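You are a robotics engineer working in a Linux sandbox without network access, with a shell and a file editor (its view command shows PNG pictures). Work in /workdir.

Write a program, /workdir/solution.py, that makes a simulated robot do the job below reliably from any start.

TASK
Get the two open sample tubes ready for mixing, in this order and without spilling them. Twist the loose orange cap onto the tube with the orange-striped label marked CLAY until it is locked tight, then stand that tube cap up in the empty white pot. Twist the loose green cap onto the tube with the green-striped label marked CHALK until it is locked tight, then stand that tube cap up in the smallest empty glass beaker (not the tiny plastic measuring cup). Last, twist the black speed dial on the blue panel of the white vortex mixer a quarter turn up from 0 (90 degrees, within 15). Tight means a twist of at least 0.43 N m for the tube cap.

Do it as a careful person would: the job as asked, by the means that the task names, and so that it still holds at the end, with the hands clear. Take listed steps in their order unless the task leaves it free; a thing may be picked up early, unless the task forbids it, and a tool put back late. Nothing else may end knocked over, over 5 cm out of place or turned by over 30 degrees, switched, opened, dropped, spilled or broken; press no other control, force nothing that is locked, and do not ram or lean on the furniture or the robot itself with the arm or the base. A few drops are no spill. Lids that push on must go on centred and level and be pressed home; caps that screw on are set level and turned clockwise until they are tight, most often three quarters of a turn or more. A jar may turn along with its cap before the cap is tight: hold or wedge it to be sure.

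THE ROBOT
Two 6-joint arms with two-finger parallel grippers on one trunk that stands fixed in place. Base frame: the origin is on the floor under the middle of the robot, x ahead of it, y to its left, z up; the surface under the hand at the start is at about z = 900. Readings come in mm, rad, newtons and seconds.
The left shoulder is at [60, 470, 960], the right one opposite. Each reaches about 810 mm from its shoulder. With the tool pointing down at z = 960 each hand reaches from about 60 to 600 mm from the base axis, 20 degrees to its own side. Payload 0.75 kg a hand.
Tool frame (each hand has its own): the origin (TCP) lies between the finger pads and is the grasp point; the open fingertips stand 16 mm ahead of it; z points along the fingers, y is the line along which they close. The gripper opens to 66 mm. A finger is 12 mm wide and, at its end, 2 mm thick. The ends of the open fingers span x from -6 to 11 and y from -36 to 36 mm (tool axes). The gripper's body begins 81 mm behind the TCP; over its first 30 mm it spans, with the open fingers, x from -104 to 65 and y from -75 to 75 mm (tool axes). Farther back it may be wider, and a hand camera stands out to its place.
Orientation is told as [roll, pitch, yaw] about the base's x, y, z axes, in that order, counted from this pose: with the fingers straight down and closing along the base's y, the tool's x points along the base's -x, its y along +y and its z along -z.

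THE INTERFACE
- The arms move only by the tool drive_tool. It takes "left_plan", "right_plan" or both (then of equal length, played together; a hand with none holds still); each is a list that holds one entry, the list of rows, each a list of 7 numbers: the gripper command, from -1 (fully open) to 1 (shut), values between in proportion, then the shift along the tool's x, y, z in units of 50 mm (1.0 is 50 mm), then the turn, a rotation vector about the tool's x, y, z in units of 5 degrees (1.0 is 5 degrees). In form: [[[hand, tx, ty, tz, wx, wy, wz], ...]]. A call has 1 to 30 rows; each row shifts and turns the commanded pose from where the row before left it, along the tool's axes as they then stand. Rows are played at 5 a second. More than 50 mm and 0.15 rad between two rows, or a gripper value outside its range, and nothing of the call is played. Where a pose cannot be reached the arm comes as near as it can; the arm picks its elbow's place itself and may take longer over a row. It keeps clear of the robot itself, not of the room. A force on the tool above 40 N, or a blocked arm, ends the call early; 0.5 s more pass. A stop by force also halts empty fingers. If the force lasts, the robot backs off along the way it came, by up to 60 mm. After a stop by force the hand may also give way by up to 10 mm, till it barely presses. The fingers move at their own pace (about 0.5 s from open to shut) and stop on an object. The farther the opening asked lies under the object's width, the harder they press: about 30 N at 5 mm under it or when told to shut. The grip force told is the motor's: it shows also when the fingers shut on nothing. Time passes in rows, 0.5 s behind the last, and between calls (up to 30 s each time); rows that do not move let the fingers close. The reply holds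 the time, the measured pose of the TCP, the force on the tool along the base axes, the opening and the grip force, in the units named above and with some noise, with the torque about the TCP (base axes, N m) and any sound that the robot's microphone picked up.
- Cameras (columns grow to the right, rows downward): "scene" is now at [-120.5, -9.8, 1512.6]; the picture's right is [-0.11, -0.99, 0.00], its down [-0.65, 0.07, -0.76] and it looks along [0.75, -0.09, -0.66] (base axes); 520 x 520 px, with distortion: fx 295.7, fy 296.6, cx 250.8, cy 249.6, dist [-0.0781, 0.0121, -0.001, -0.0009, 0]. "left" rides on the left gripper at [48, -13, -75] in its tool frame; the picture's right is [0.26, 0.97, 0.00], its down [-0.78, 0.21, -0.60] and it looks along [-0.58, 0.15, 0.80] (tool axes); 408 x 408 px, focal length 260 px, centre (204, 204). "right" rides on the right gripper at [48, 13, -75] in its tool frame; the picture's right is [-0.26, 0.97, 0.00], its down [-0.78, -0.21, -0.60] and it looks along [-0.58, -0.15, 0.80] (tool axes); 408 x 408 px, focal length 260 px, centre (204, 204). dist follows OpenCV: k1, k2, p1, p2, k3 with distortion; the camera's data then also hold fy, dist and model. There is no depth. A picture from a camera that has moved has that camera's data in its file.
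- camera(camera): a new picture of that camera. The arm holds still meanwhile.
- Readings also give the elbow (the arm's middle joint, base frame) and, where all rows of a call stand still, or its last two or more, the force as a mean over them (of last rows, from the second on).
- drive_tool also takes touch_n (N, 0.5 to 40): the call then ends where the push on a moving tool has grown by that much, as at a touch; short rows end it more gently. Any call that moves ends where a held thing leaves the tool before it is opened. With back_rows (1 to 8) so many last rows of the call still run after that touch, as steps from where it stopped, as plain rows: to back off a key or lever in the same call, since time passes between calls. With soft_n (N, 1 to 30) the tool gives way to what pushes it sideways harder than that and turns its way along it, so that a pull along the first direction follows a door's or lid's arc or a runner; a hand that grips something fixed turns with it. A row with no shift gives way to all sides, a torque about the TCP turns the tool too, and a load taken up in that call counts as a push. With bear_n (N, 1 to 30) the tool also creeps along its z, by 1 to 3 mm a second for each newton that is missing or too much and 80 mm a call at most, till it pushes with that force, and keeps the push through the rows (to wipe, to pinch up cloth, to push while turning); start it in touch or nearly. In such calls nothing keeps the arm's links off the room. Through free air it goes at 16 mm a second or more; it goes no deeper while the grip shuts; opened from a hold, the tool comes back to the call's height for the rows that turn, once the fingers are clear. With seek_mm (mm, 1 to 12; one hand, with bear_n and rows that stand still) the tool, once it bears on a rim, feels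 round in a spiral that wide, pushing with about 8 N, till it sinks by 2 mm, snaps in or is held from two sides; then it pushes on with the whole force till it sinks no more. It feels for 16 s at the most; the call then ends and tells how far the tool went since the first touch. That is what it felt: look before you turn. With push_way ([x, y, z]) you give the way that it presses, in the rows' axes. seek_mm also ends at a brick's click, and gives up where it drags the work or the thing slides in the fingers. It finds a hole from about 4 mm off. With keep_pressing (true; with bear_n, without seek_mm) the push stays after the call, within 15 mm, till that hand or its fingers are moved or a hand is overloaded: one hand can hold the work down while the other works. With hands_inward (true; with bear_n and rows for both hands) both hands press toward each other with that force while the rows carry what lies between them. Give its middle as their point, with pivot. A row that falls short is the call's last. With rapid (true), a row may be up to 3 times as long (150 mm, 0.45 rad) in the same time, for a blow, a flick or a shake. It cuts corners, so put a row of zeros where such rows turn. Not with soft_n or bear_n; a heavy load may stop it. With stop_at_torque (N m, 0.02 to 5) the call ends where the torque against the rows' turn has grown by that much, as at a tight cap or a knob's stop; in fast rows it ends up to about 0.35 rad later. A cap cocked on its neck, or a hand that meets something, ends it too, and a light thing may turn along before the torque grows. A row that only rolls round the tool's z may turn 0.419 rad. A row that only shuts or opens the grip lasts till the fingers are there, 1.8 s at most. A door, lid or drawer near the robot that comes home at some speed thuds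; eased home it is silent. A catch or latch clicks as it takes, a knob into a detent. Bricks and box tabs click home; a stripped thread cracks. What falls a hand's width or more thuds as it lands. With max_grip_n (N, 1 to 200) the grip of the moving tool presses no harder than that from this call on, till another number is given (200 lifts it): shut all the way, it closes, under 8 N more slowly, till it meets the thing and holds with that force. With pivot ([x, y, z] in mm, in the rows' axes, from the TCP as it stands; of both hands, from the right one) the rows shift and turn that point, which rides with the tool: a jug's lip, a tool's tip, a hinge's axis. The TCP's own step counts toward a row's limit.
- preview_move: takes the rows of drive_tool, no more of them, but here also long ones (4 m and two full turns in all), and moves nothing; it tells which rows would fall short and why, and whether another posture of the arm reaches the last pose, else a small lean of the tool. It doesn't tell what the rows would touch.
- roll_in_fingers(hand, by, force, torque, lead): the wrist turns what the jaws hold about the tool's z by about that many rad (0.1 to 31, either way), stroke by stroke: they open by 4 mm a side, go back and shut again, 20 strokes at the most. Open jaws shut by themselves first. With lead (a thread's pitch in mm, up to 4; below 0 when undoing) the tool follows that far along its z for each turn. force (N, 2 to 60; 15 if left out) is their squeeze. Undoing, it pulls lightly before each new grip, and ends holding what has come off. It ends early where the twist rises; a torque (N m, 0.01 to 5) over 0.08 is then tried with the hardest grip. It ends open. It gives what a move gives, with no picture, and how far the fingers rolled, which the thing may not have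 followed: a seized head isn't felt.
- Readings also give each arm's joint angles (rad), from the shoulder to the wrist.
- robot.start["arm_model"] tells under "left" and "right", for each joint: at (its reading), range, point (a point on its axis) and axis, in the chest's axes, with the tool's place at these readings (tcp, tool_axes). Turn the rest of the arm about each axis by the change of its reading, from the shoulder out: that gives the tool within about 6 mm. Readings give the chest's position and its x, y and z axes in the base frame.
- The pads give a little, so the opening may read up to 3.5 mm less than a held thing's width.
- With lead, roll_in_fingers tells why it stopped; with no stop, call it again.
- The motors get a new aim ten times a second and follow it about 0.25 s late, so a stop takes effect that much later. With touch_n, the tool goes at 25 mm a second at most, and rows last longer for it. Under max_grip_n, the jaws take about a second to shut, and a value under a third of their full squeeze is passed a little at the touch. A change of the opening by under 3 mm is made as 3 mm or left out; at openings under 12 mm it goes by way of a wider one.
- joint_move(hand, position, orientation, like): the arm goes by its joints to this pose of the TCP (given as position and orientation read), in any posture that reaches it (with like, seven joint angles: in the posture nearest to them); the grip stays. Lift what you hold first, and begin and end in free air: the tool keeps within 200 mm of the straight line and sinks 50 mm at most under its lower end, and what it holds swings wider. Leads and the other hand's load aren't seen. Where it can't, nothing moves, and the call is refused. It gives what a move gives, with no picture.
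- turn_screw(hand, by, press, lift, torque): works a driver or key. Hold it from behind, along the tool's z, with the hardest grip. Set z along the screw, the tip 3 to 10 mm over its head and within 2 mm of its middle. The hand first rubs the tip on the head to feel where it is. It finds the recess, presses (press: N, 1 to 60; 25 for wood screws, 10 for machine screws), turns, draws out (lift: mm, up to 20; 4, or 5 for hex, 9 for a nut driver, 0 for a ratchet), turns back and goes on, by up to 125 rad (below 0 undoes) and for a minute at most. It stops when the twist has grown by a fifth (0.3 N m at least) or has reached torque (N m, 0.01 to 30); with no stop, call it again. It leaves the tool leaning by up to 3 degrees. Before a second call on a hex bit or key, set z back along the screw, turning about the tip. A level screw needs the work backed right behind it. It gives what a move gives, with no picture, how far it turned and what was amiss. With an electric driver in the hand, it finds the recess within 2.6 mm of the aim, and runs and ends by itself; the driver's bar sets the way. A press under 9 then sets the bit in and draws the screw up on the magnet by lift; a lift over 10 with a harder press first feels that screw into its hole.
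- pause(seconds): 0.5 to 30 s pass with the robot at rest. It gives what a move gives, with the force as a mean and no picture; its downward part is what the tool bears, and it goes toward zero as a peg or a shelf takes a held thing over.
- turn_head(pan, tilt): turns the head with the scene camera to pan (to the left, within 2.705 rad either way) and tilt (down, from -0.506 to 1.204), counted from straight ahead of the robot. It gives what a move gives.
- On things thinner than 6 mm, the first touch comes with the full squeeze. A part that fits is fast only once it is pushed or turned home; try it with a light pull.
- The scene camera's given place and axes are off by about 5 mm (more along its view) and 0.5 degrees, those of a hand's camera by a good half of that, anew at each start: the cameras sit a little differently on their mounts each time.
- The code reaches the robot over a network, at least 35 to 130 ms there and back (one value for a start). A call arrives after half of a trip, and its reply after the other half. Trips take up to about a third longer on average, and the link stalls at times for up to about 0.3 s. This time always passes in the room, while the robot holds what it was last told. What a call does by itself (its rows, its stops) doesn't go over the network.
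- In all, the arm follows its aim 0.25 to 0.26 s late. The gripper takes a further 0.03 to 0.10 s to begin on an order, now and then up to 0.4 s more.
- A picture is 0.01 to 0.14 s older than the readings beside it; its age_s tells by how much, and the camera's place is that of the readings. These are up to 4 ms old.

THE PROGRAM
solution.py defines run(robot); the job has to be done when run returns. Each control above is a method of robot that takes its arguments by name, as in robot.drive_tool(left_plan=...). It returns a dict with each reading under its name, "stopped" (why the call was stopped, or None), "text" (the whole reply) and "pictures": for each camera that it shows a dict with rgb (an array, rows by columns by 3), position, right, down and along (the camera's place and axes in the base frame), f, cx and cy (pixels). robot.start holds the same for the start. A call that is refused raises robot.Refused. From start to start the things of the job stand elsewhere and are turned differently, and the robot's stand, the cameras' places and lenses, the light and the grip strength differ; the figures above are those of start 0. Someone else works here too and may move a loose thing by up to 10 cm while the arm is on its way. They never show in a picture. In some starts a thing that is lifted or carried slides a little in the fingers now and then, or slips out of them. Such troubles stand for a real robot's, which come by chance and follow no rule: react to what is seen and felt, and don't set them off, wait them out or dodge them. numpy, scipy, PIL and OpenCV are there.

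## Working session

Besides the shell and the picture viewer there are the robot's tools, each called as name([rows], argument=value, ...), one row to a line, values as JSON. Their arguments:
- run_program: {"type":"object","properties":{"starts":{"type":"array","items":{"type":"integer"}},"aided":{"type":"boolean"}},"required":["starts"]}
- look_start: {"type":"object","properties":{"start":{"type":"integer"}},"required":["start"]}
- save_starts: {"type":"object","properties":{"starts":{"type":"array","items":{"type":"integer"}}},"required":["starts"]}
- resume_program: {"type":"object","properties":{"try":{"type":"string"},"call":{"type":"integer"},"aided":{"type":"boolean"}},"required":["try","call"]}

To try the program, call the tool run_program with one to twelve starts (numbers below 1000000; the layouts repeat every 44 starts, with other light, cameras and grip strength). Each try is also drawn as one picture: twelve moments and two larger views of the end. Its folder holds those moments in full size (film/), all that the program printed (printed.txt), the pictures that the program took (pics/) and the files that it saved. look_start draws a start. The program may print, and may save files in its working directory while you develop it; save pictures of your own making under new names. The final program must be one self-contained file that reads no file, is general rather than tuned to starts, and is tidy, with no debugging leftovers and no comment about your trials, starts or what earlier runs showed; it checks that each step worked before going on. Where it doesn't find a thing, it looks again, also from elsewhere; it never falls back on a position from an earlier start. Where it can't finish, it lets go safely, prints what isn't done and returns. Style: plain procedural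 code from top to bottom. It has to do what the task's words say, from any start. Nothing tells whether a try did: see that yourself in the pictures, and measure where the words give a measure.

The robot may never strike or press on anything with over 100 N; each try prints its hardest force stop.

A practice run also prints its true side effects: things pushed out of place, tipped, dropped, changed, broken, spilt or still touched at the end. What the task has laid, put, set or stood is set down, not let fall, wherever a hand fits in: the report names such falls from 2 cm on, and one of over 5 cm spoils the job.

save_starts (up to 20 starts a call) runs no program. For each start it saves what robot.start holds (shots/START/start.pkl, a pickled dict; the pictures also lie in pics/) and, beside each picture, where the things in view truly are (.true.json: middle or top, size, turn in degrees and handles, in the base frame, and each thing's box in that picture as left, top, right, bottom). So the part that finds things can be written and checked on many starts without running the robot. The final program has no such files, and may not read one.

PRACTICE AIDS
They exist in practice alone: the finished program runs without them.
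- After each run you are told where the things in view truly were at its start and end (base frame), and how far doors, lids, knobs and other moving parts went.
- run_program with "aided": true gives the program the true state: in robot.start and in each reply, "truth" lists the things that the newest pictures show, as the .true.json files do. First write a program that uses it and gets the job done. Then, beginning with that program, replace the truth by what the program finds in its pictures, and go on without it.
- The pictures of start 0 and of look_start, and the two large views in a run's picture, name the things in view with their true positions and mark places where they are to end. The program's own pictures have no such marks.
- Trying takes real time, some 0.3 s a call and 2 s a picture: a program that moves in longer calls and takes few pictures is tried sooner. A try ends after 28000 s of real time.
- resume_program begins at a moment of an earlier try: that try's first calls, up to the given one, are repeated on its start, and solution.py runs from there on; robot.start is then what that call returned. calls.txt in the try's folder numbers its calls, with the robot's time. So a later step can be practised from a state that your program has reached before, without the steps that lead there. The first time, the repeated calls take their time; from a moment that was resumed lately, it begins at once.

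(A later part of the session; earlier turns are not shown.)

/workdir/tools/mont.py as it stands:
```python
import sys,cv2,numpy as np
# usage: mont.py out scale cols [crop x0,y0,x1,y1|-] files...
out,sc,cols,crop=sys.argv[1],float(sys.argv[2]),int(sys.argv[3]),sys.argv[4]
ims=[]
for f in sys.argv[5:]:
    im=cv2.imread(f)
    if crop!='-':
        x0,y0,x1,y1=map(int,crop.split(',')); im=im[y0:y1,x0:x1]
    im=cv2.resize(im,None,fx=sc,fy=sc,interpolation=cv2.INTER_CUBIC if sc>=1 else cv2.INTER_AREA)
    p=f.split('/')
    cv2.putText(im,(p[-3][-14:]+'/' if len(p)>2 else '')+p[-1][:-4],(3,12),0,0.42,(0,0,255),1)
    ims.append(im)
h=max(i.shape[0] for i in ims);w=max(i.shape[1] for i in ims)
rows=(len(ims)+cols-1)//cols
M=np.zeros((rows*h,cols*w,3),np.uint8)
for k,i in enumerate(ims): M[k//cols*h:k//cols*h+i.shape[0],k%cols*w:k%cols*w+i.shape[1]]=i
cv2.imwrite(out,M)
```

run_program(starts=[1001,1002,1003,1004], aided=true)

```text
start 1001: the program ran to its end; ended at 741 s after 386 calls; force stops 0; side effects: none; picture: runs/033_start1001/film.png
truly, at the start (base frame, mm): sample tube middle [422.0, -234.0, 955.0], turned 41.0 degrees; rod pot middle [520.0, -37.0, 945.0], turned -82.0 degrees; sample tube middle [381.0, 120.0, 955.0], turned -101.0 degrees; small beaker middle [673.0, 68.0, 936.0], turned -12.0 degrees; vortex speed dial middle [593.0, 158.0, 953.0], turned to 0.0 degrees (shut 0.0, open 180.0); tube cap middle [341.0, -490.0, 993.0], turned -110.0 degrees; sample tube middle [341.0, -490.0, 948.0], turned -110.0 degrees; glass beaker middle [408.0, -437.0, 945.0], turned -115.0 degrees; rubber stopper middle [403.0, -453.0, 922.0], turned -90.0 degrees; tube cap middle [350.0, 70.0, 906.0], turned -90.0 degrees;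 steel nut middle [369.0, -590.0, 902.0], turned -75.0 degrees; rate key middle [514.0, -507.0, 945.0], slid to -0.0 (shut 0.0, open 2.0); volume key middle [514.0, -531.0, 945.0], slid to -0.0 (shut 0.0, open 2.0); stop key middle [514.0, -555.0, 945.0], slid to -0.0 (shut 0.0, open 2.0); run key middle [514.0, -579.0, 945.0], slid to -0.0 (shut 0.0, open 2.0); syringe tip cap middle [390.0, -672.0, 908.0], turned -90.0 degrees
truly, at the end (base frame, mm): sample tube middle [520.0, -38.0, 959.0], turned 59.0 degrees; rod pot middle [520.0, -37.0, 945.0], turned -82.0 degrees; sample tube middle [381.0, 120.0, 955.0], turned -101.0 degrees; small beaker middle [673.0, 68.0, 936.0], turned -12.0 degrees; vortex speed dial middle [593.0, 158.0, 953.0], turned to 0.0 degrees (shut 0.0, open 180.0); tube cap middle [341.0, -490.0, 993.0], turned -110.0 degrees; sample tube middle [341.0, -490.0, 948.0], turned -110.0 degrees; glass beaker middle [408.0, -437.0, 945.0], turned -115.0 degrees; rubber stopper middle [403.0, -453.0, 922.0], turned -90.0 degrees; steel nut middle [369.0, -590.0, 902.0], turned -75.0 degrees; rate key middle [514.0, -507.0, 945.0], slid to -0.0 (shut 0.0, open 2.0); volume key middle [514.0, -531.0, 945.0], slid to -0.0 (shut 0.0, open 2.0); stir dial middle [559.0, 370.0, 951.0], turned to 0.0 degrees (shut 0.0, open 180.0); stop key middle [514.0, -555.0, 945.0], slid to -0.0 (shut 0.0, open 2.0); heat dial middle [559.0, 470.0, 951.0], turned to 0.0 degrees (shut 0.0, open 180.0); run key middle [514.0, -579.0, 945.0], slid to -0.0 (shut 0.0, open 2.0)
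truly, parts that move: vortex speed dial turns from 0 (shut) to 180 (open) degrees: 0 at the start, 0 to 0 on the way, 0 at the end; rate key slides from 0 (shut) to 2 (open) mm: -0 at the start, -0 to -0 on the way, -0 at the end; volume key slides from 0 (shut) to 2 (open) mm: -0 at the start, -0 to -0 on the way, -0 at the end; stop key slides from 0 (shut) to 2 (open) mm: -0 at the start, -0 to -0 on the way, -0 at the end; run key slides from 0 (shut) to 2 (open) mm: -0 at the start, -0 to -0 on the way, -0 at the end; stir dial turns from 0 (shut) to 180 (open) degrees: 0 at the start, 0 to 0 on the way, 0 at the end; heat dial turns from 0 (shut) to 180 (open) degrees: 0 at the start, 0 to 0 on the way, 0 at the end; vortex cup slides from 0 (shut) to 4 (open) mm: -0 at the start, -0 to -0 on the way, -0 at the end
stand_in the CLAY tube isn't seen standing in the pot
stand_in can't find the CLAY tube
stand_in can't find the CLAY tube
stand_in can't find the CLAY tube
stand_in can't find the CLAY tube
Not done: the CLAY tube doesn't stand in the pot; the green cap isn't tight on the CHALK tube; the CHALK tube doesn't stand in the beaker; the dial isn't set

start 1002: the program ran to its end; ended at 804 s after 537 calls; force stops 2, the hardest at 40 N; side effects: none; picture: runs/033_start1002/film.png
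truly, at the start (base frame, mm): sample tube middle [344.0, -165.0, 955.0], turned -5.0 degrees; rod pot middle [643.0, -142.0, 945.0], turned -149.0 degrees; sample tube middle [447.0, 51.0, 955.0], turned 110.0 degrees; small beaker middle [595.0, -13.0, 936.0], turned 98.0 degrees; vortex speed dial middle [593.0, 158.0, 953.0], turned to 0.0 degrees (shut 0.0, open 180.0); tube cap middle [350.0, -90.0, 906.0], turned -90.0 degrees; tube cap middle [350.0, 70.0, 906.0], turned -90.0 degrees; measuring cup middle [542.0, -295.0, 919.0], turned -90.0 degrees; tube cap middle [341.0, -490.0, 993.0], turned -110.0 degrees; glass beaker middle [408.0, -437.0, 945.0], turned -115.0 degrees; stir dial middle [559.0, 370.0, 951.0], turned to 0.0 degrees (shut 0.0, open 180.0)
truly, at the end (base frame, mm): sample tube middle [642.0, -143.0, 959.0], turned -8.0 degrees; rod pot middle [643.0, -142.0, 945.0], turned -149.0 degrees; sample tube middle [419.0, 142.0, 955.0], turned 114.0 degrees; small beaker middle [595.0, -13.0, 936.0], turned 98.0 degrees; vortex speed dial middle [593.0, 158.0, 953.0], turned to 0.0 degrees (shut 0.0, open 180.0); tube cap middle [341.0, -490.0, 993.0], turned -110.0 degrees; sample tube middle [341.0, -490.0, 948.0], turned -110.0 degrees; glass beaker middle [408.0, -437.0, 945.0], turned -115.0 degrees; rubber stopper middle [403.0, -454.0, 922.0], turned -90.0 degrees; rate key middle [514.0, -507.0, 945.0], slid to -0.0 (shut 0.0, open 2.0); steel nut middle [369.0, -590.0, 902.0], turned -75.0 degrees; volume key middle [514.0, -531.0, 945.0], slid to -0.0 (shut 0.0, open 2.0); stop key middle [514.0, -555.0, 945.0], slid to -0.0 (shut 0.0, open 2.0); stir dial middle [559.0, 370.0, 951.0], turned to 0.0 degrees (shut 0.0, open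 180.0); heat dial middle [559.0, 470.0, 951.0], turned to 0.0 degrees (shut 0.0, open 180.0); run key middle [514.0, -579.0, 945.0], slid to -0.0 (shut 0.0, open 2.0)
truly, parts that move: vortex speed dial turns from 0 (shut) to 180 (open) degrees: 0 at the start, 0 to 0 on the way, 0 at the end; stir dial turns from 0 (shut) to 180 (open) degrees: 0 at the start, 0 to 0 on the way, 0 at the end; heat dial turns from 0 (shut) to 180 (open) degrees: 0 at the start, 0 to 0 on the way, 0 at the end; rate key slides from 0 (shut) to 2 (open) mm: -0 at the start, -0 to -0 on the way, -0 at the end; volume key slides from 0 (shut) to 2 (open) mm: -0 at the start, -0 to -0 on the way, -0 at the end; stop key slides from 0 (shut) to 2 (open) mm: -0 at the start, -0 to -0 on the way, -0 at the end; run key slides from 0 (shut) to 2 (open) mm: -0 at the start, -0 to -0 on the way, -0 at the end; vortex cup slides from 0 (shut) to 4 (open) mm: -0 at the start, -0 to -0 on the way, -0 at the end
screw_on the green cap won't go over the tube's mouth
screw_on the green cap won't go over the tube's mouth
screw_on the green cap won't go over the tube's mouth
screw_on the green cap won't go over the tube's mouth
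screw_on the green cap won't go over the tube's mouth
Not done: the green cap isn't tight on the CHALK tube; the CHALK tube doesn't stand in the beaker; the dial isn't set

start 1003: the program ran to its end; ended at 674 s after 401 calls; force stops 2, the hardest at 40 N; side effects: none; picture: runs/033_start1003/film.png
truly, at the start (base frame, mm): sample tube middle [503.0, -167.0, 955.0], turned -167.0 degrees; rod pot middle [631.0, -251.0, 945.0], turned 159.0 degrees; sample tube middle [452.0, -104.0, 955.0], turned -106.0 degrees; small beaker middle [657.0, -160.0, 936.0], turned -100.0 degrees; vortex speed dial middle [593.0, 58.0, 953.0], turned to 0.0 degrees (shut 0.0, open 180.0); tube cap middle [350.0, -190.0, 906.0], turned -90.0 degrees; tube cap middle [350.0, -30.0, 906.0], turned -90.0 degrees; heat dial middle [559.0, 370.0, 951.0], turned to 0.0 degrees (shut 0.0, open 180.0); beaker with blue crystals middle [580.0, 485.0, 947.0], turned -90.0 degrees; large beaker middle [595.0, 590.0, 956.0], turned -90.0 degrees; stir dial middle [559.0, 270.0, 951.0], turned to 0.0 degrees (shut 0.0, open 180.0); measuring cup middle [542.0, -395.0, 919.0], turned -90.0 degrees; glass beaker middle [408.0, -537.0, 945.0], turned -115.0 degrees; tube cap middle [341.0, -590.0, 993.0], turned -110.0 degrees
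truly, at the end (base frame, mm): sample tube middle [635.0, -250.0, 959.0], turned 177.0 degrees; rod pot middle [631.0, -251.0, 945.0], turned 159.0 degrees; sample tube middle [659.0, -161.0, 959.0], turned -149.0 degrees; small beaker middle [657.0, -160.0, 936.0], turned -100.0 degrees; vortex speed dial middle [593.0, 58.0, 953.0], turned to 86.1 degrees (shut 0.0, open 180.0); tube cap middle [341.0, -590.0, 993.0], turned -110.0 degrees; sample tube middle [341.0, -590.0, 948.0], turned -110.0 degrees; glass beaker middle [408.0, -537.0, 945.0], turned -115.0 degrees; rubber stopper middle [403.0, -554.0, 922.0], turned -90.0 degrees; heat dial middle [559.0, 370.0, 951.0], turned to 0.0 degrees (shut 0.0, open 180.0); measuring cup middle [542.0, -395.0, 919.0], turned -90.0 degrees; stir dial middle [559.0, 270.0, 951.0], turned to 0.0 degrees (shut 0.0, open 180.0); rate key middle [514.0, -607.0, 945.0], slid to -0.0 (shut 0.0, open 2.0); beaker with blue crystals middle [580.0, 485.0, 947.0], turned -90.0 degrees; volume key middle [514.0, -631.0, 945.0], slid to -0.0 (shut 0.0, open 2.0); stop key middle [514.0, -655.0, 945.0], slid to -0.0 (shut 0.0, open 2.0)
truly, parts that move: vortex speed dial turns from 0 (shut) to 180 (open) degrees: 0 at the start, 0 to 86.1 on the way, 86.1 at the end; heat dial turns from 0 (shut) to 180 (open) degrees: 0 at the start, 0 to 0 on the way, 0 at the end; stir dial turns from 0 (shut) to 180 (open) degrees: 0 at the start, 0 to 0 on the way, 0 at the end; rate key slides from 0 (shut) to 2 (open) mm: -0 at the start, -0 to -0 on the way, -0 at the end; volume key slides from 0 (shut) to 2 (open) mm: -0 at the start, -0 to -0 on the way, -0 at the end; stop key slides from 0 (shut) to 2 (open) mm: -0 at the start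, -0 to -0 on the way, -0 at the end; run key slides from 0 (shut) to 2 (open) mm: -0 at the start, -0 to -0 on the way, -0 at the end; vortex cup slides from 0 (shut) to 4 (open) mm: -0 at the start, -0 to -0 on the way, -0 at the end
screw_on the robot refused: it found no way there; nothing moved
screw_on the orange cap won't go over the tube's mouth
Done.

start 1004: the program ran to its end; ended at 656 s after 333 calls; force stops 0; side effects: spilled 17 ml or g; something was spilt; picture: runs/033_start1004/film.png
truly, at the start (base frame, mm): sample tube middle [383.0, -246.0, 955.0], turned 52.0 degrees; rod pot middle [579.0, -197.0, 945.0], turned 79.0 degrees; sample tube middle [470.0, 232.0, 955.0], turned -127.0 degrees; small beaker middle [596.0, 50.0, 936.0], turned 125.0 degrees; vortex speed dial middle [593.0, 158.0, 953.0], turned to 0.0 degrees (shut 0.0, open 180.0); tube cap middle [350.0, -90.0, 906.0], turned -90.0 degrees; tube cap middle [350.0, 70.0, 906.0], turned -90.0 degrees; tube cap middle [341.0, -490.0, 993.0], turned -110.0 degrees; measuring cup middle [542.0, -295.0, 919.0], turned -90.0 degrees; glass beaker middle [408.0, -437.0, 945.0], turned -115.0 degrees; sample tube middle [341.0, -490.0, 948.0], turned -110.0 degrees; stir dial middle [559.0, 370.0, 951.0], turned to 0.0 degrees (shut 0.0, open 180.0); vortex cup middle [673.0, 180.0, 994.0], slid to -0.0 (shut 0.0, open 4.0)
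truly, at the end (base frame, mm): sample tube middle [383.0, -246.0, 955.0], turned 52.0 degrees; rod pot middle [579.0, -197.0, 945.0], turned 79.0 degrees; sample tube middle [410.0, -174.0, 915.0], turned -148.0 degrees; small beaker middle [596.0, 50.0, 936.0], turned 125.0 degrees; vortex speed dial middle [593.0, 158.0, 953.0], turned to 0.0 degrees (shut 0.0, open 180.0); tube cap middle [341.0, -490.0, 993.0], turned -110.0 degrees; sample tube middle [341.0, -490.0, 948.0], turned -110.0 degrees; glass beaker middle [408.0, -437.0, 945.0], turned -115.0 degrees; rubber stopper middle [403.0, -454.0, 922.0], turned -90.0 degrees; steel nut middle [369.0, -590.0, 902.0], turned -75.0 degrees; rate key middle [514.0, -507.0, 945.0], slid to -0.0 (shut 0.0, open 2.0); stir dial middle [559.0, 370.0, 951.0], turned to 0.0 degrees (shut 0.0, open 180.0); volume key middle [514.0, -531.0, 945.0], slid to -0.0 (shut 0.0, open 2.0); tube cap middle [438.0, -222.0, 918.0], turned -146.0 degrees; heat dial middle [559.0, 470.0, 951.0], turned to 0.0 degrees (shut 0.0, open 180.0); stop key middle [514.0, -555.0, 945.0], slid to -0.0 (shut 0.0, open 2.0)
truly, parts that move: vortex speed dial turns from 0 (shut) to 180 (open) degrees: 0 at the start, 0 to 0 on the way, 0 at the end; stir dial turns from 0 (shut) to 180 (open) degrees: 0 at the start, 0 to 0 on the way, 0 at the end; vortex cup slides from 0 (shut) to 4 (open) mm: -0 at the start, -0 to -0 on the way, -0 at the end; heat dial turns from 0 (shut) to 180 (open) degrees: 0 at the start, 0 to 0 on the way, 0 at the end; volume key slides from 0 (shut) to 2 (open) mm: -0 at the start, -0 to -0 on the way, -0 at the end; stop key slides from 0 (shut) to 2 (open) mm: -0 at the start, -0 to -0 on the way, -0 at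 the end; run key slides from 0 (shut) to 2 (open) mm: -0 at the start, -0 to -0 on the way, -0 at the end; rate key slides from 0 (shut) to 2 (open) mm: -0 at the start, -0 to -0 on the way, -0 at the end
screw_on the right hand didn't get hold of the orange cap
screw_on the CLAY tube isn't where it was
screw_on can't find the CLAY tube
screw_on can't find the CLAY tube
screw_on can't find the CLAY tube
Not done: the orange cap isn't tight on the CLAY tube; the CLAY tube doesn't stand in the pot; the green cap isn't tight on the CHALK tube; the CHALK tube doesn't stand in the beaker; the dial isn't set
```

```bash
cd /workdir; cat tmp/plan.time; cut -c1-190 runs/033_start1004/dbg.txt | grep -v " same " | head -70
```

```text
real	1m32.727s
user	2m41.200s
sys	0m0.:00s
3/3 STEP calibrate ()
7/8 lead orange cap 0.83 [348.,-82.5,900.]
7/8 measure#1 cap  0.94 [348.3,-82.4,900.] [-0.,-0.,1.] [348.,-82.5,900.]
7/8 lead green cap 0.84 [348.,80.,900.]
7/8 measure#2 cap  0.94 [348.6,79.5,900.] [-0.,0.,1.] [348.,80.,900.]
7/8 survey#3 orang[348.,-82.] green[349.,79.]
10/15 measure#4 cap  0.88 [372.,-122.6,905.7] [-0.026,0.011,1.] [378.3,-124.9,900.]
10/15 measure#5 cap  0.87 [376.7,48.2,908.3] [-0.023,0.,1.] [386.6,49.5,900.]
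12/19 measure#6 cap  0.78 [362.4,-68.8,886.3] [-0.016,-0.07,0.997] [362.3,-57.4,900.]
12/19 measure#7 cap  0.93 [362.4,82.7,889.4] [-0.002,0.009,1.] [362.6,87.,900.]
14/23 measure#8 cap  0.92 [363.8,-94.8,893.8] [-0.011,0.01,1.] [362.3,-92.4,900.]
14/23 measure#9 cap  0.95 [363.4,65.8,896.7] [-0.002,0.001,1.] [362.6,67.,900.]
16/28 measure#10 cap  0.93 [372.1,-103.2,900.6] [-0.007,-0.004,1.] [374.3,-104.9,900.]
16/28 measure#11 cap  0.94 [374.3,61.3,906.] [-0.002,-0.008,1.] [374.6,62.,900.]
18/31 measure#12 cap  0.89 [363.7,-80.7,898.2] [-0.004,-0.051,0.999] [362.3,-77.4,900.]
18/31 measure#13 cap  0.93 [368.7,72.4,898.6] [0.004,-0.026,1.] [366.6,74.5,900.]
21/40 measure#14 cap  0.93 [355.1,-102.8,900.5] [-0.004,-0.005,1.] [354.3,-104.9,900.]
21/40 measure#15 cap  0.93 [363.4,60.4,906.6] [-0.005,-0.021,1.] [366.6,62.,900.]
23/45 measure#16 cap  0.82 [373.4,-80.1,886.9] [-0.033,-0.065,0.997] [374.3,-69.9,900.]
23/45 measure#17 cap  0.91 [370.4,74.6,888.1] [0.008,-0.001,1.] [374.6,79.5,900.]
25/49 measure#18 cap  0.90 [363.8,-109.2,912.2] [0.,-0.002,1.] [370.3,-112.4,900.]
25/49 measure#19 cap  0.92 [371.,55.1,910.1] [-0.01,0.007,1.] [374.6,59.5,900.]
29/66 measure#20 cap  0.94 [363.3,-99.4,898.9] [0.001,-0.001,1.] [362.3,-97.4,900.]
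29/66 measure#21 cap  0.94 [354.7,56.2,895.6] [0.006,0.022,1.] [354.6,54.5,900.]
31/69 measure#22 cap  0.91 [363.5,-108.4,909.5] [0.015,0.006,1.] [366.3,-114.9,900.]
31/69 measure#23 cap  0.95 [359.4,52.,903.9] [-0.005,0.006,1.] [358.6,54.5,900.]
33/74 measure#24 cap  0.93 [354.8,-101.1,896.3] [0.001,0.007,1.] [358.3,-102.4,900.]
33/74 measure#25 cap  0.94 [346.1,53.4,896.2] [-0.011,0.022,1.] [346.6,52.,900.]
35/78 measure#26 cap  0.95 [353.3,-91.3,895.1] [0.006,0.006,1.] [354.3,-92.4,900.]
35/78 measure#27 cap  0.95 [342.6,63.2,896.5] [-0.007,0.021,1.] [342.6,62.,900.]
37/83 measure#28 cap  0.93 [363.,-85.3,900.9] [0.001,-0.002,1.] [366.3,-84.9,900.]
37/83 measure#29 cap  0.95 [350.8,73.7,900.6] [-0.01,0.014,1.] [350.6,74.5,900.]
39/89 measure#30 cap  0.93 [364.1,-103.,893.9] [0.005,0.006,1.] [362.3,-104.9,900.]
39/89 measure#31 cap  0.90 [360.1,49.1,892.6] [-0.019,0.044,0.999] [362.6,44.5,900.]
41/92 measure#32 cap  0.94 [367.6,-94.2,898.6] [-0.008,0.006,1.] [366.3,-92.4,900.]
41/92 measure#33 cap  0.94 [358.9,64.1,893.7] [-0.002,-0.001,1.] [358.6,62.,900.]
43/96 measure#34 cap  0.90 [375.3,-88.6,904.4] [-0.014,-0.019,1.] [382.3,-89.9,900.]
43/96 measure#35 cap  0.93 [365.7,73.5,902.2] [-0.014,0.005,1.] [366.6,77.,900.]
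44/101 calibration (([3.4,0.1,-0.4,-8.2,3.6,-1.6] [1.,10.5,-1.4] [0.182,0.189,-0.014] [1.,0.3,1.3]) ([0.3,0.,-0.2,2.4,-0.7,6.4] [1.3,3.6,0.1] [0.025,-0.435,0.052] [-1.4,-0.4,-1.9])) [0.285,0
44/101 STEP screw_on (CLAY tube orange cap)
46/101 lead pot 0.61 [580.,-190.,900.]
50/121 measure#36 pot  0.76 [575.9,-187.6,904.7] [-0.003,-0.004,1.] [580.,-190.,900.]
50/121 confirm pot 0.76 [575.9,-187.6,904.7] 0.01 [0.001,-0.036]
50/121 lead dial 0.81 [596.,170.,900.]
55/136 confirm dial 0.91 [591.,167.5,900.] -0.07 [-0.003,-0.015]
55/136 lead tube 0.67 [384.,-240.,900.]
60/148 measure#37 tube  0.64 [381.8,-238.7,900.7] [-0.001,-0.005,1.] [384.,-240.,900.]
60/148 confirm tube 0.64 [381.8,-238.7,900.7] -0.01 [-0.005,-0.013]
60/148 lead tube 0.58 [336.,-482.5,900.]
64/153 measure#38 tube  0.43 [343.7,-482.9,899.] [-0.012,-0.005,1.] [336.,-482.5,900.]
64/153 confirm tube 0.43 [343.7,-482.9,899.] -0.03 [-0.488,0.342]
64/153 lead tube 0.57 [472.,245.,900.]
68/158 measure#39 tube  0.51 [467.5,242.4,900.3] [0.011,-0.008,1.] [472.,245.,900.]
68/158 confirm tube 0.51 [467.5,242.4,900.3] -0.01 [0.,-0.009]
68/158 lead beaker 0.44 [596.,60.,900.]
72/169 measure#40 beaker  0.29 [595.7,59.4,900.1] [-0.019,0.007,1.] [596.,60.,900.]
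72/169 confirm beaker 0.29 [595.7,59.4,900.1] 0.01 [-0.002,-0.009]
72/169 lead beaker 0.30 [612.,-262.5,900.]
77/184 measure#41 beaker  0.16 [637.9,-290.3,899.] [-0.011,0.021,1.] [612.,-262.5,900.]
77/184 confirm beaker 0.16 [637.9,-290.3,899.] -0.01 [0.002,-0.008]
77/184 lead beaker 0.29 [744.,317.5,900.]
82/198 measure#42 beaker  0.11 [723.9,325.9,899.5] [0.001,-0.002,1.] [744.,317.5,900.]
82/198 confirm beaker 0.11 [723.9,325.9,899.5] -0.00 [0.01,-0.042]
82/198 lead beaker 0.29 [612.,-197.5,900.]
87/213 measure#43 beaker  0.17 [592.,-186.6,900.2] [-0.006,0.01,1.] [612.,-197.5,900.]
87/213 confirm beaker 0.17 [592.,-186.6,900.2] 0.01 [-0.005,-0.02]
87/213 lead beaker 0.28 [740.,-57.5,900.]
91/218 measure#44 beaker  0.34 [737.3,-64.5,903.1] [-0.03,-0.,1.] [740.,-57.5,900.]
91/218 confirm beaker 0.34 [737.3,-64.5,903.1] 0.16 [0.023,-0.05]
92/224 survey#45 orang[348.,-82.] green[349.,79.] pot[576.,-188.] dial[591.,168.] CLAY [468.,242.] CHALK[382.,-239.] beake[737.,-65.]
```

```bash
cd /workdir && cat > tools/lg.sh <<'EOF'
#!/bin/bash
# lg.sh run from to : compact log
awk -F/ -v a=${2:-0} -v b=${3:-99999} '$1>=a && $1<=b' /workdir/runs/$1/dbg.txt | grep -v -E " (same .* (1.00|0.9[0-9])$|lead |plan |carried )" | sed -E 's/(measure#[0-9]+ .* [0-9.-]+ \[[^]]*\] \[[^]]*\]) \[[^]]*\]$/\1/; s/,(1\.|0\.99[0-9]*)\]/]/; s/stopped in row ([0-9]+) \(([a-z]+) hand\): the torque grew[^)]*$/torque stop \1/' | cut -c1-${W:-150}
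EOF
chmod +x tools/lg.sh; tools/lg.sh 033_start1004 92 200 | head -50; echo; tools/lg.sh 033_start1001 44 260
```

```text
92/224 survey#45 orang[348.,-82.] green[349.,79.] pot[576.,-188.] dial[591.,168.] CLAY [468.,242.] CHALK[382.,-239.] beake[737.,-65.]
92/224 stances (CLAY tube (left 0.30 0.50 3.14) [420.,-125.,900.]) ((left 0.00 0.08 0.00) (right 0.00 1.57 0.00))
95/232 measure#46 tube  0.42 [464.9,242.5,899.7] [0.001,-0.]
98/235 measure#47 tube  0.42 [468.7,240.,900.] [0.012,0.003]
101/240 grip CLAY tube left 25.00
107/249 down [0.3,-0.1,4.9]
113/260 survey#48 orang[348.,-82.] green[349.,79.] pot[576.,-188.] dial[591.,168.] CLAY [420.,-125.] CHALK[382.,-239.] beake[737.,-65.]
113/260 stances None ((left 0.00 0.08 0.00) (right 0.00 1.57 1.00))
116/265 measure#49 cap  0.93 [348.2,-82.9,899.5] [-0.002,-0.]
118/267 measure#50 cap  0.87 [347.7,-83.1,898.9] [0.,0.]
120/271 grip orange cap right 34.20
123/275 measure#51 tube  0.50 [420.2,-125.,900.1] [-0.021,-0.018]
127/284 measure#52 tube  0.49 [419.7,-125.3,900.] [-0.015,-0.014]
128/284 picture#53 
136/291 picture#54 
137/292 grip CLAY tube 24.60
138/297 friction -0.06 33.90
141/299 measure#55 rim  0.45 [418.4,-124.2,901.7] [-0.008,-0.005]
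142/299 measure#56 cap from below  0.48 [415.9,-127.3,1023.4] [0.005,0.009]
142/299 offset [-1.7,-2.5,11.7] [0.013,0.014,-0.] [3.7,1.7,16.] 33.90
144/302 measure#57 cap from below  0.48 [416.2,-125.9,1019.2] [-0.008,0.002]
144/302 offset [-1.3,-1.2,7.5] [-0.,0.007,0.] [3.4,2.4,16.] 33.90
146/303 measure#58 cap from below  0.51 [416.9,-124.4,1014.1] [-0.013,-0.007]
146/303 offset [-0.6,0.3,2.4] [-0.005,-0.002,-0.] [3.9,2.2,16.1] 33.90
148/306 measure#59 cap from below  0.48 [417.7,-123.9,1011.3] [-0.012,-0.005]
148/306 offset [0.202,0.893,-0.451] [-0.004,-0.,-0.] [3.4,1.8,16.6] 33.90
150/308 measure#60 cap from below  0.48 [418.5,-126.1,1017.1] [-0.005,0.002]
150/308 offset [1.,-1.3,5.4] [0.003,0.007,0.] [3.4,2.,16.5] 33.90
152/310 measure#61 cap from below  0.29 [421.1,-126.9,1012.5] [-0.006,0.002]
152/310 offset [3.6,-2.2,0.8] [0.002,0.007,0.] [0.,4.5,14.6] 33.90
154/312 measure#62 cap from below  0.32 [421.3,-127.3,1005.7] [0.02,0.009]
154/312 offset [3.7,-2.5,-6.] [0.028,0.014,-0.] [-0.8,4.9,13.9] 33.90
155/320 run None 2.85 0.14 [419.3,-121.1,1016.3] 33.90
158/325 grip orange cap right 31.70
159/337 run None 2.83 0.17 [420.9,-121.6,1001.5] 31.40
161/338 reply drive_tool stopped in row 7 (right hand): the arm was blocked (hand on the other arm); the commanded  stops so far: 1 stopped in row 7 (
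162/340 reply drive_tool None stops so far: 1
162/345 grip orange cap right 26.20
163/345 reply drive_tool None stops so far: 1
164/346 reply drive_tool None stops so far: 1
165/348 reply drive_tool None stops so far: 1
166/348 reply drive_tool None heard: thud stops so far: 1
167/350 reply drive_tool None stops so far: 1
168/351 reply drive_tool None stops so far: 1
169/352 reply drive_tool None stops so far: 1
170/355 picture#63 
171/355 reply drive_tool None stops so far: 1
172/358 reply drive_tool None stops so far: 1
172/362 TROUBLE screw_on the right hand didn't get hold of the orange cap
173/362 reply drive_tool None stops so far: 1

44/104 calibration (([-3.6,0.6,1.,11.6,6.4,-9.4] [22.4,-7.6,-1.2] [0.03,0.052,-0.048] [2.,-0.1,-0.3]) ([0.4,-0.,0.7,-1.4,0.2,-0.6] [9.2,0.4,0.7] [-0.0
44/104 STEP screw_on (CLAY tube orange cap)
50/124 measure#36 pot  0.77 [523.4,-39.2,904.2] [0.002,-0.003]
50/124 confirm pot 0.77 [523.4,-39.2,904.2] 0.02 [0.003,-0.03]
55/140 confirm dial 0.91 [599.,160.,900.] -0.06 [-0.004,-0.018]
60/152 measure#37 tube  0.61 [427.8,-235.3,899.7] [-0.001,-0.019]
60/152 confirm tube 0.61 [427.8,-235.3,899.7] -0.00 [0.,-0.004]
65/159 measure#38 tube  0.51 [385.9,121.6,900.8] [-0.007,0.006]
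65/159 confirm tube 0.51 [385.9,121.6,900.8] -0.01 [0.003,-0.008]
69/169 measure#39 beaker  0.42 [680.6,67.6,898.6] [-0.006,0.007]
69/169 confirm beaker 0.42 [680.6,67.6,898.6] 0.00 [-0.,-0.005]
70/176 survey#40 orang[358.,-91.] green[358.,70.] pot[523.,-39.] dial[599.,160.] CLAY [428.,-235.] CHALK[386.,122.] beake[681.,68.]
70/176 stances (CLAY tube (right 0.30 0.90 3.14) [405.,-225.,900.]) ((left 0.00 0.08 0.00) (right 0.00 1.57 0.00))
73/182 measure#41 tube  0.59 [430.3,-233.7,900.] [-0.011,-0.005]
75/185 measure#42 tube  0.60 [430.9,-233.2,899.6] [-0.011,-0.002]
77/188 grip CLAY tube right 25.20
83/194 down [1.8,1.5,0.2]
89/204 survey#43 orang[358.,-91.] green[358.,70.] pot[523.,-39.] dial[599.,160.] CLAY [405.,-225.] CHALK[386.,122.] beake[681.,68.]
89/204 stances None ((left 0.00 0.08 0.00) (right 0.00 1.57 0.00))
92/210 measure#44 cap  0.90 [357.6,-90.1,899.4] [-0.001,-0.003]
94/212 measure#45 cap  0.91 [357.6,-90.3,899.1] [-0.002,-0.002]
96/216 grip orange cap right 34.70
100/221 measure#46 tube  0.53 [405.9,-225.4,899.3] [-0.018,-0.024]
103/229 measure#47 tube  0.56 [405.6,-225.6,899.3] [-0.014,-0.023]
104/229 picture#48 
107/232 picture#49 
108/234 grip CLAY tube 24.40
109/239 friction -0.01 34.70
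111/240 measure#50 rim  0.47 [406.5,-223.6,896.5] [-0.007,-0.001]
112/240 measure#51 cap from below  0.71 [410.3,-224.3,1019.9] [-0.003,-0.002]
112/240 offset [4.5,-0.6,13.4] [0.004,-0.002,0.] [-4.3,-1.4,19.7] 34.70
114/243 measure#52 cap from below  0.68 [406.,-223.6,1010.9] [0.005,0.007]
114/243 offset [0.3,0.1,4.4] [0.012,0.008,-0.] [-4.4,-1.7,20.1] 34.70
116/245 measure#53 cap from below  0.63 [405.4,-224.3,1008.5] [-0.002,0.003]
116/245 offset [-0.3,-0.6,2.] [0.005,0.004,0.] [-4.3,-1.5,20.1] 34.70
118/247 measure#54 cap from below  0.63 [407.,-223.,1005.4] [0.002,0.008]
118/247 offset [1.2,0.7,-1.1] [0.009,0.009,-0.] [-4.5,-2.1,20.4] 34.70
120/249 measure#55 cap from below  0.37 [405.9,-225.7,1000.9] [0.006,0.019]
120/249 offset [0.2,-2.,-5.6] [0.013,0.019,-0.] [-5.4,-0.8,20.] 34.70
121/249 reply drive_tool stopped in row 29 (right hand): the torque grew by the amount asked; the commanded pose is torque stop 29
121/256 run torque stop 29
125/261 deep 21.30
126/262 tight 2.25 0.50 34.70 21.00 [401.4,-227.5,1017.5]
127/263 tight 2.29 0.53 34.70 21.00 [401.2,-227.3,1017.6]
128/264 tight 2.33 0.59 34.70 21.00 [402.1,-226.4,1017.]
134/274 picture#56 
139/285 STEP stand_in (CLAY tube pot)
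141/285 survey#57 green[358.,70.] pot[523.,-39.] dial[599.,160.] CLAY [406.,-226.] CHALK[386.,122.] beake[681.,68.]
141/285 stances None ((right -0.55 0.70 3.14) 106 (right -0.30 0.70 3.14))
144/294 measure#58 pot  0.77 [526.7,-38.2,903.4] [-0.004,-0.001]
146/296 measure#59 pot  0.52 [528.3,-37.2,902.6] [-0.001,0.004]
150/302 measure#60 capped tube  0.91 [405.6,-225.1,899.5] [0.007,0.001]
152/304 measure#61 capped tube  0.89 [406.2,-225.2,898.9] [0.003,-0.]
154/307 grip CLAY tube right 33.00
155/307 picture#62 
160/315 measure#63 rim of pot  0.94 [528.9,-36.2,900.] [-0.008,0.005]
162/318 entered [0.2,1.1,-32.4]
166/323 down [-0.514,0.427,-0.575]
169/326 measure#64 cap  0.50 [525.1,-38.6,1007.4] [0.137,0.082,0.987]
170/329 TROUBLE stand_in the CLAY tube isn't seen standing in the pot
172/336 STEP stand_in (CLAY tube pot)
174/336 same pot 0.81
193/370 confirm CLAY tube 0.75 [527.,-35.,900.] 0.03 [0.586,-0.639]
198/385 confirm CLAY tube 0 [636.,0.,900.] -0.00 [0.005,0.004]
211/409 confirm CLAY tube 0 [596.,-72.5,900.] -0.00 [-0.007,-0.012]
215/412 confirm CLAY tube 0 [632.,-90.,900.] -0.00 [0.,-0.001]
223/434 TROUBLE stand_in can't find the CLAY tube
225/436 STEP stand_in (CLAY tube pot)
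227/436 same pot 0.79
246/470 confirm CLAY tube 0.76 [535.,-37.5,900.] 0.06 [0.598,-0.644]
250/474 confirm CLAY tube 0 [632.,-2.5,900.] 0.00 [-0.006,-0.011]
```

```bash
cd /workdir && grep -l seek exp/*.py runs/*/solution.py | head; grep -h -i -o "seek.\{0,200\}" runs/*/printed.txt | head -5; tools/lg.sh 033_start1002 44 600 | grep -E "offset|rim|TROUBLE|reply|STEP|grip|run|swing|confirm|survey" | head -75
```

```text
runs/013_start12/solution.py
seek 76.9 C [347.5, 162.2, 1027.9] [7.6, -3.7, 9.6] -0.04 34.5 q7 1.522 H [0.2, -1.2, 2.2] 0.1 | [347.0, 158.0, 1017.0] yaw 4.0 tilt 5 [350.0, 158.0, 956.0] yaw -125.0 tilt 5 ['the left tool went since th
49/114 confirm pot 0.77 [631.9,-149.5,903.7] 0.01 [-0.002,-0.018]
54/129 confirm dial 0.93 [591.,147.5,900.] -0.07 [-0.003,-0.001]
58/136 confirm tube 0.55 [443.4,45.8,899.7] -0.02 [-0.,0.002]
63/147 confirm tube 0.48 [336.3,-171.5,901.4] 0.02 [0.,0.001]
67/157 confirm beaker 0.37 [588.1,-17.9,900.8] -0.00 [-0.002,-0.001]
68/164 survey#40 orang[343.,-94.] green[345.,65.] pot[632.,-149.] dial[591.,148.] CLAY [336.,-171.] CHALK[443.,46.] beake[588.,-18.]
75/175 grip orange cap right 33.90
90/197 grip CLAY tube 24.50
93/204 measure#47 rim  0.56 [336.3,-169.8,900.4] [-0.005,-0.]
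94/204 offset [-0.5,1.3,13.1] [0.001,-0.,0.] [2.3,-0.8,16.3] 33.70
96/206 offset [-0.,-1.5,3.3] [-0.007,-0.003,-0.] [2.,0.,15.4] 33.70
98/208 offset [-0.7,-0.1,3.5] [0.007,0.005,-0.] [1.6,-0.3,15.5] 33.70
100/210 offset [1.2,1.1,-0.2] [-0.006,-0.006,-0.] [1.1,-0.1,14.9] 33.70
102/212 offset [-0.3,-1.3,0.8] [-0.002,-0.007,-0.] [1.2,0.4,14.2] 33.70
104/213 offset [0.2,-1.1,1.1] [-0.014,-0.005,-0.] [1.2,0.6,13.9] 33.70
106/215 offset [3.8,-3.3,-3.6] [0.016,0.003,-0.] [-1.3,2.9,12.2] 33.70
107/215 reply drive_tool stopped in row 26 (right hand): the torque grew by the amount asked; the commanded pose is torque stop 26
107/222 run torque stop 26
120/239 reply drive_tool None left hand out of reach, approached as far as the arm can: row 5 (row 5: the arm can't take
120/241 swing left None [-0.9,-0.,1.7,-0.1,-0.,0.1] [-0.3,-0.4,1.5,-0.,1.9,0.]
124/248 STEP stand_in (CLAY tube pot)
126/248 survey#56 green[345.,65.] pot[632.,-149.] dial[591.,148.] CLAY [337.,-171.] CHALK[443.,46.] beake[588.,-18.]
140/271 grip CLAY tube right 33.70
145/277 measure#62 rim of pot  0.95 [636.2,-148.3,900.] [-0.003,-0.002]
158/297 STEP screw_on (CHALK tube green cap)
160/297 survey#64 green[345.,65.] pot[636.,-149.] dial[591.,148.] CLAY [638.,-147.] CHALK[443.,46.] beake[588.,-18.]
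168/311 grip CHALK tube left 26.50
181/329 survey#67 green[345.,65.] pot[636.,-149.] dial[591.,148.] CLAY [638.,-147.] CHALK[415.,125.] beake[588.,-18.]
188/339 grip green cap left 34.20
199/355 grip CHALK tube 24.60
202/361 measure#74 rim  0.56 [413.3,127.5,900.2] [-0.01,-0.007]
203/361 offset [3.1,2.8,9.5] [0.021,0.001,-0.] [0.8,-3.6,19.5] 34.20
205/364 offset [-0.6,-0.,3.3] [0.029,-0.006,-0.] [1.,-3.2,20.1] 34.20
207/365 offset [-0.5,-0.2,1.4] [0.03,-0.004,-0.] [0.8,-2.7,20.7] 34.20
209/367 offset [0.027,-0.429,0.538] [0.028,-0.004,-0.] [0.7,-2.5,21.] 34.20
211/369 offset [0.133,0.179,0.12] [0.027,0.002,-0.] [0.8,-2.4,21.2] 34.20
213/371 offset [0.127,0.028,0.031] [0.03,0.001,-0.] [1.4,-2.4,21.2] 34.20
215/373 offset [3.6,1.,-0.2] [0.,0.002,0.] [-1.3,-2.9,20.] 34.20
217/374 offset [0.667,0.392,-0.771] [0.043,-0.009,-0.001] [0.7,-2.2,20.7] 34.20
219/376 offset [-0.8,1.4,-0.2] [0.032,-0.005,-0.] [1.,-2.6,21.2] 34.20
221/378 offset [-0.4,-1.2,-0.3] [0.026,0.002,-0.] [0.4,-2.4,21.] 34.20
223/380 offset [-0.8,-1.9,0.2] [0.026,-0.,-0.] [0.4,-2.3,20.5] 34.20
225/382 offset [-1.2,-1.6,0.8] [0.032,-0.007,-0.] [0.7,-2.5,20.2] 34.20
241/411 TROUBLE screw_on the green cap won't go over the tube's mouth
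244/417 STEP screw_on (CHALK tube green cap)
246/417 survey#88 green[345.,65.] pot[636.,-149.] dial[591.,148.] CLAY [638.,-147.] CHALK[415.,126.] beake[588.,-18.]
255/429 grip green cap left 34.20
273/450 grip CHALK tube 24.60
276/456 measure#95 rim  0.57 [411.4,126.3,900.3] [-0.,0.005]
277/456 offset [8.5,9.1,12.4] [0.005,-0.014,-0.] [-5.5,-7.,16.7] 34.20
279/459 offset [-3.9,-2.3,6.5] [0.011,-0.02,-0.] [-0.,-3.7,18.4] 34.20
281/461 offset [-4.1,-4.,3.6] [0.018,-0.029,-0.] [0.4,-3.,20.4] 34.20
283/463 offset [-2.8,-2.8,0.7] [0.013,-0.018,-0.] [0.1,-2.3,21.1] 34.20
285/465 offset [3.4,1.7,-1.3] [0.004,0.002,-0.] [-1.,-1.9,18.2] 34.20
287/467 offset [2.7,2.3,-0.3] [-0.001,0.009,-0.] [-1.2,-2.1,17.3] 34.20
289/469 offset [5.,5.4,-1.3] [0.02,-0.028,-0.] [-4.2,-5.,17.6] 34.20
291/471 offset [3.3,2.3,0.7] [-0.008,0.,-0.] [-2.5,-2.4,15.8] 34.20
293/473 offset [4.2,2.,1.5] [-0.012,0.016,-0.] [-4.4,-3.3,14.9] 34.20
295/475 offset [2.4,4.6,0.2] [0.002,-0.016,-0.] [-5.7,-5.4,15.4] 34.20
297/477 offset [3.2,3.9,0.5] [0.011,-0.029,-0.] [-5.7,-5.7,15.1] 34.20
299/479 offset [3.6,6.2,3.2] [-0.011,0.007,-0.] [-6.1,-8.9,12.5] 34.20
300/479 reply drive_tool stopped in row 5 (left hand): the force on the tool passed its limit at 40 N (the readings stops so far: 1, the hardest at 40
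301/482 reply drive_tool None stops so far: 1, the hardest at 40 N
302/483 reply drive_tool None stops so far: 1, the hardest at 40 N
303/484 reply drive_tool None stops so far: 1, the hardest at 40 N
304/485 reply drive_tool None stops so far: 1, the hardest at 40 N
305/486 reply drive_tool None stops so far: 1, the hardest at 40 N
306/487 reply drive_tool None stops so far: 1, the hardest at 40 N
308/493 reply drive_tool None stops so far: 1, the hardest at 40 N
309/496 reply drive_tool None stops so far: 1, the hardest at 40 N
310/500 reply drive_tool None stops so far: 1, the hardest at 40 N
311/502 reply drive_tool None stops so far: 1, the hardest at 40 N
312/505 reply drive_tool None stops so far: 1, the hardest at 40 N
313/506 reply drive_tool None stops so far: 1, the hardest at 40 N
314/507 reply drive_tool None stops so far: 1, the hardest at 40 N
```

```bash
cd /workdir && python3 tools/mont.py tmp/a.png 1 4 - runs/033_start1004/dbg/{52,54,55,56,58,59,60,61}.png runs/033_start1001/dbg/{50,53,54,64}.png
```

```text
(no output)
```

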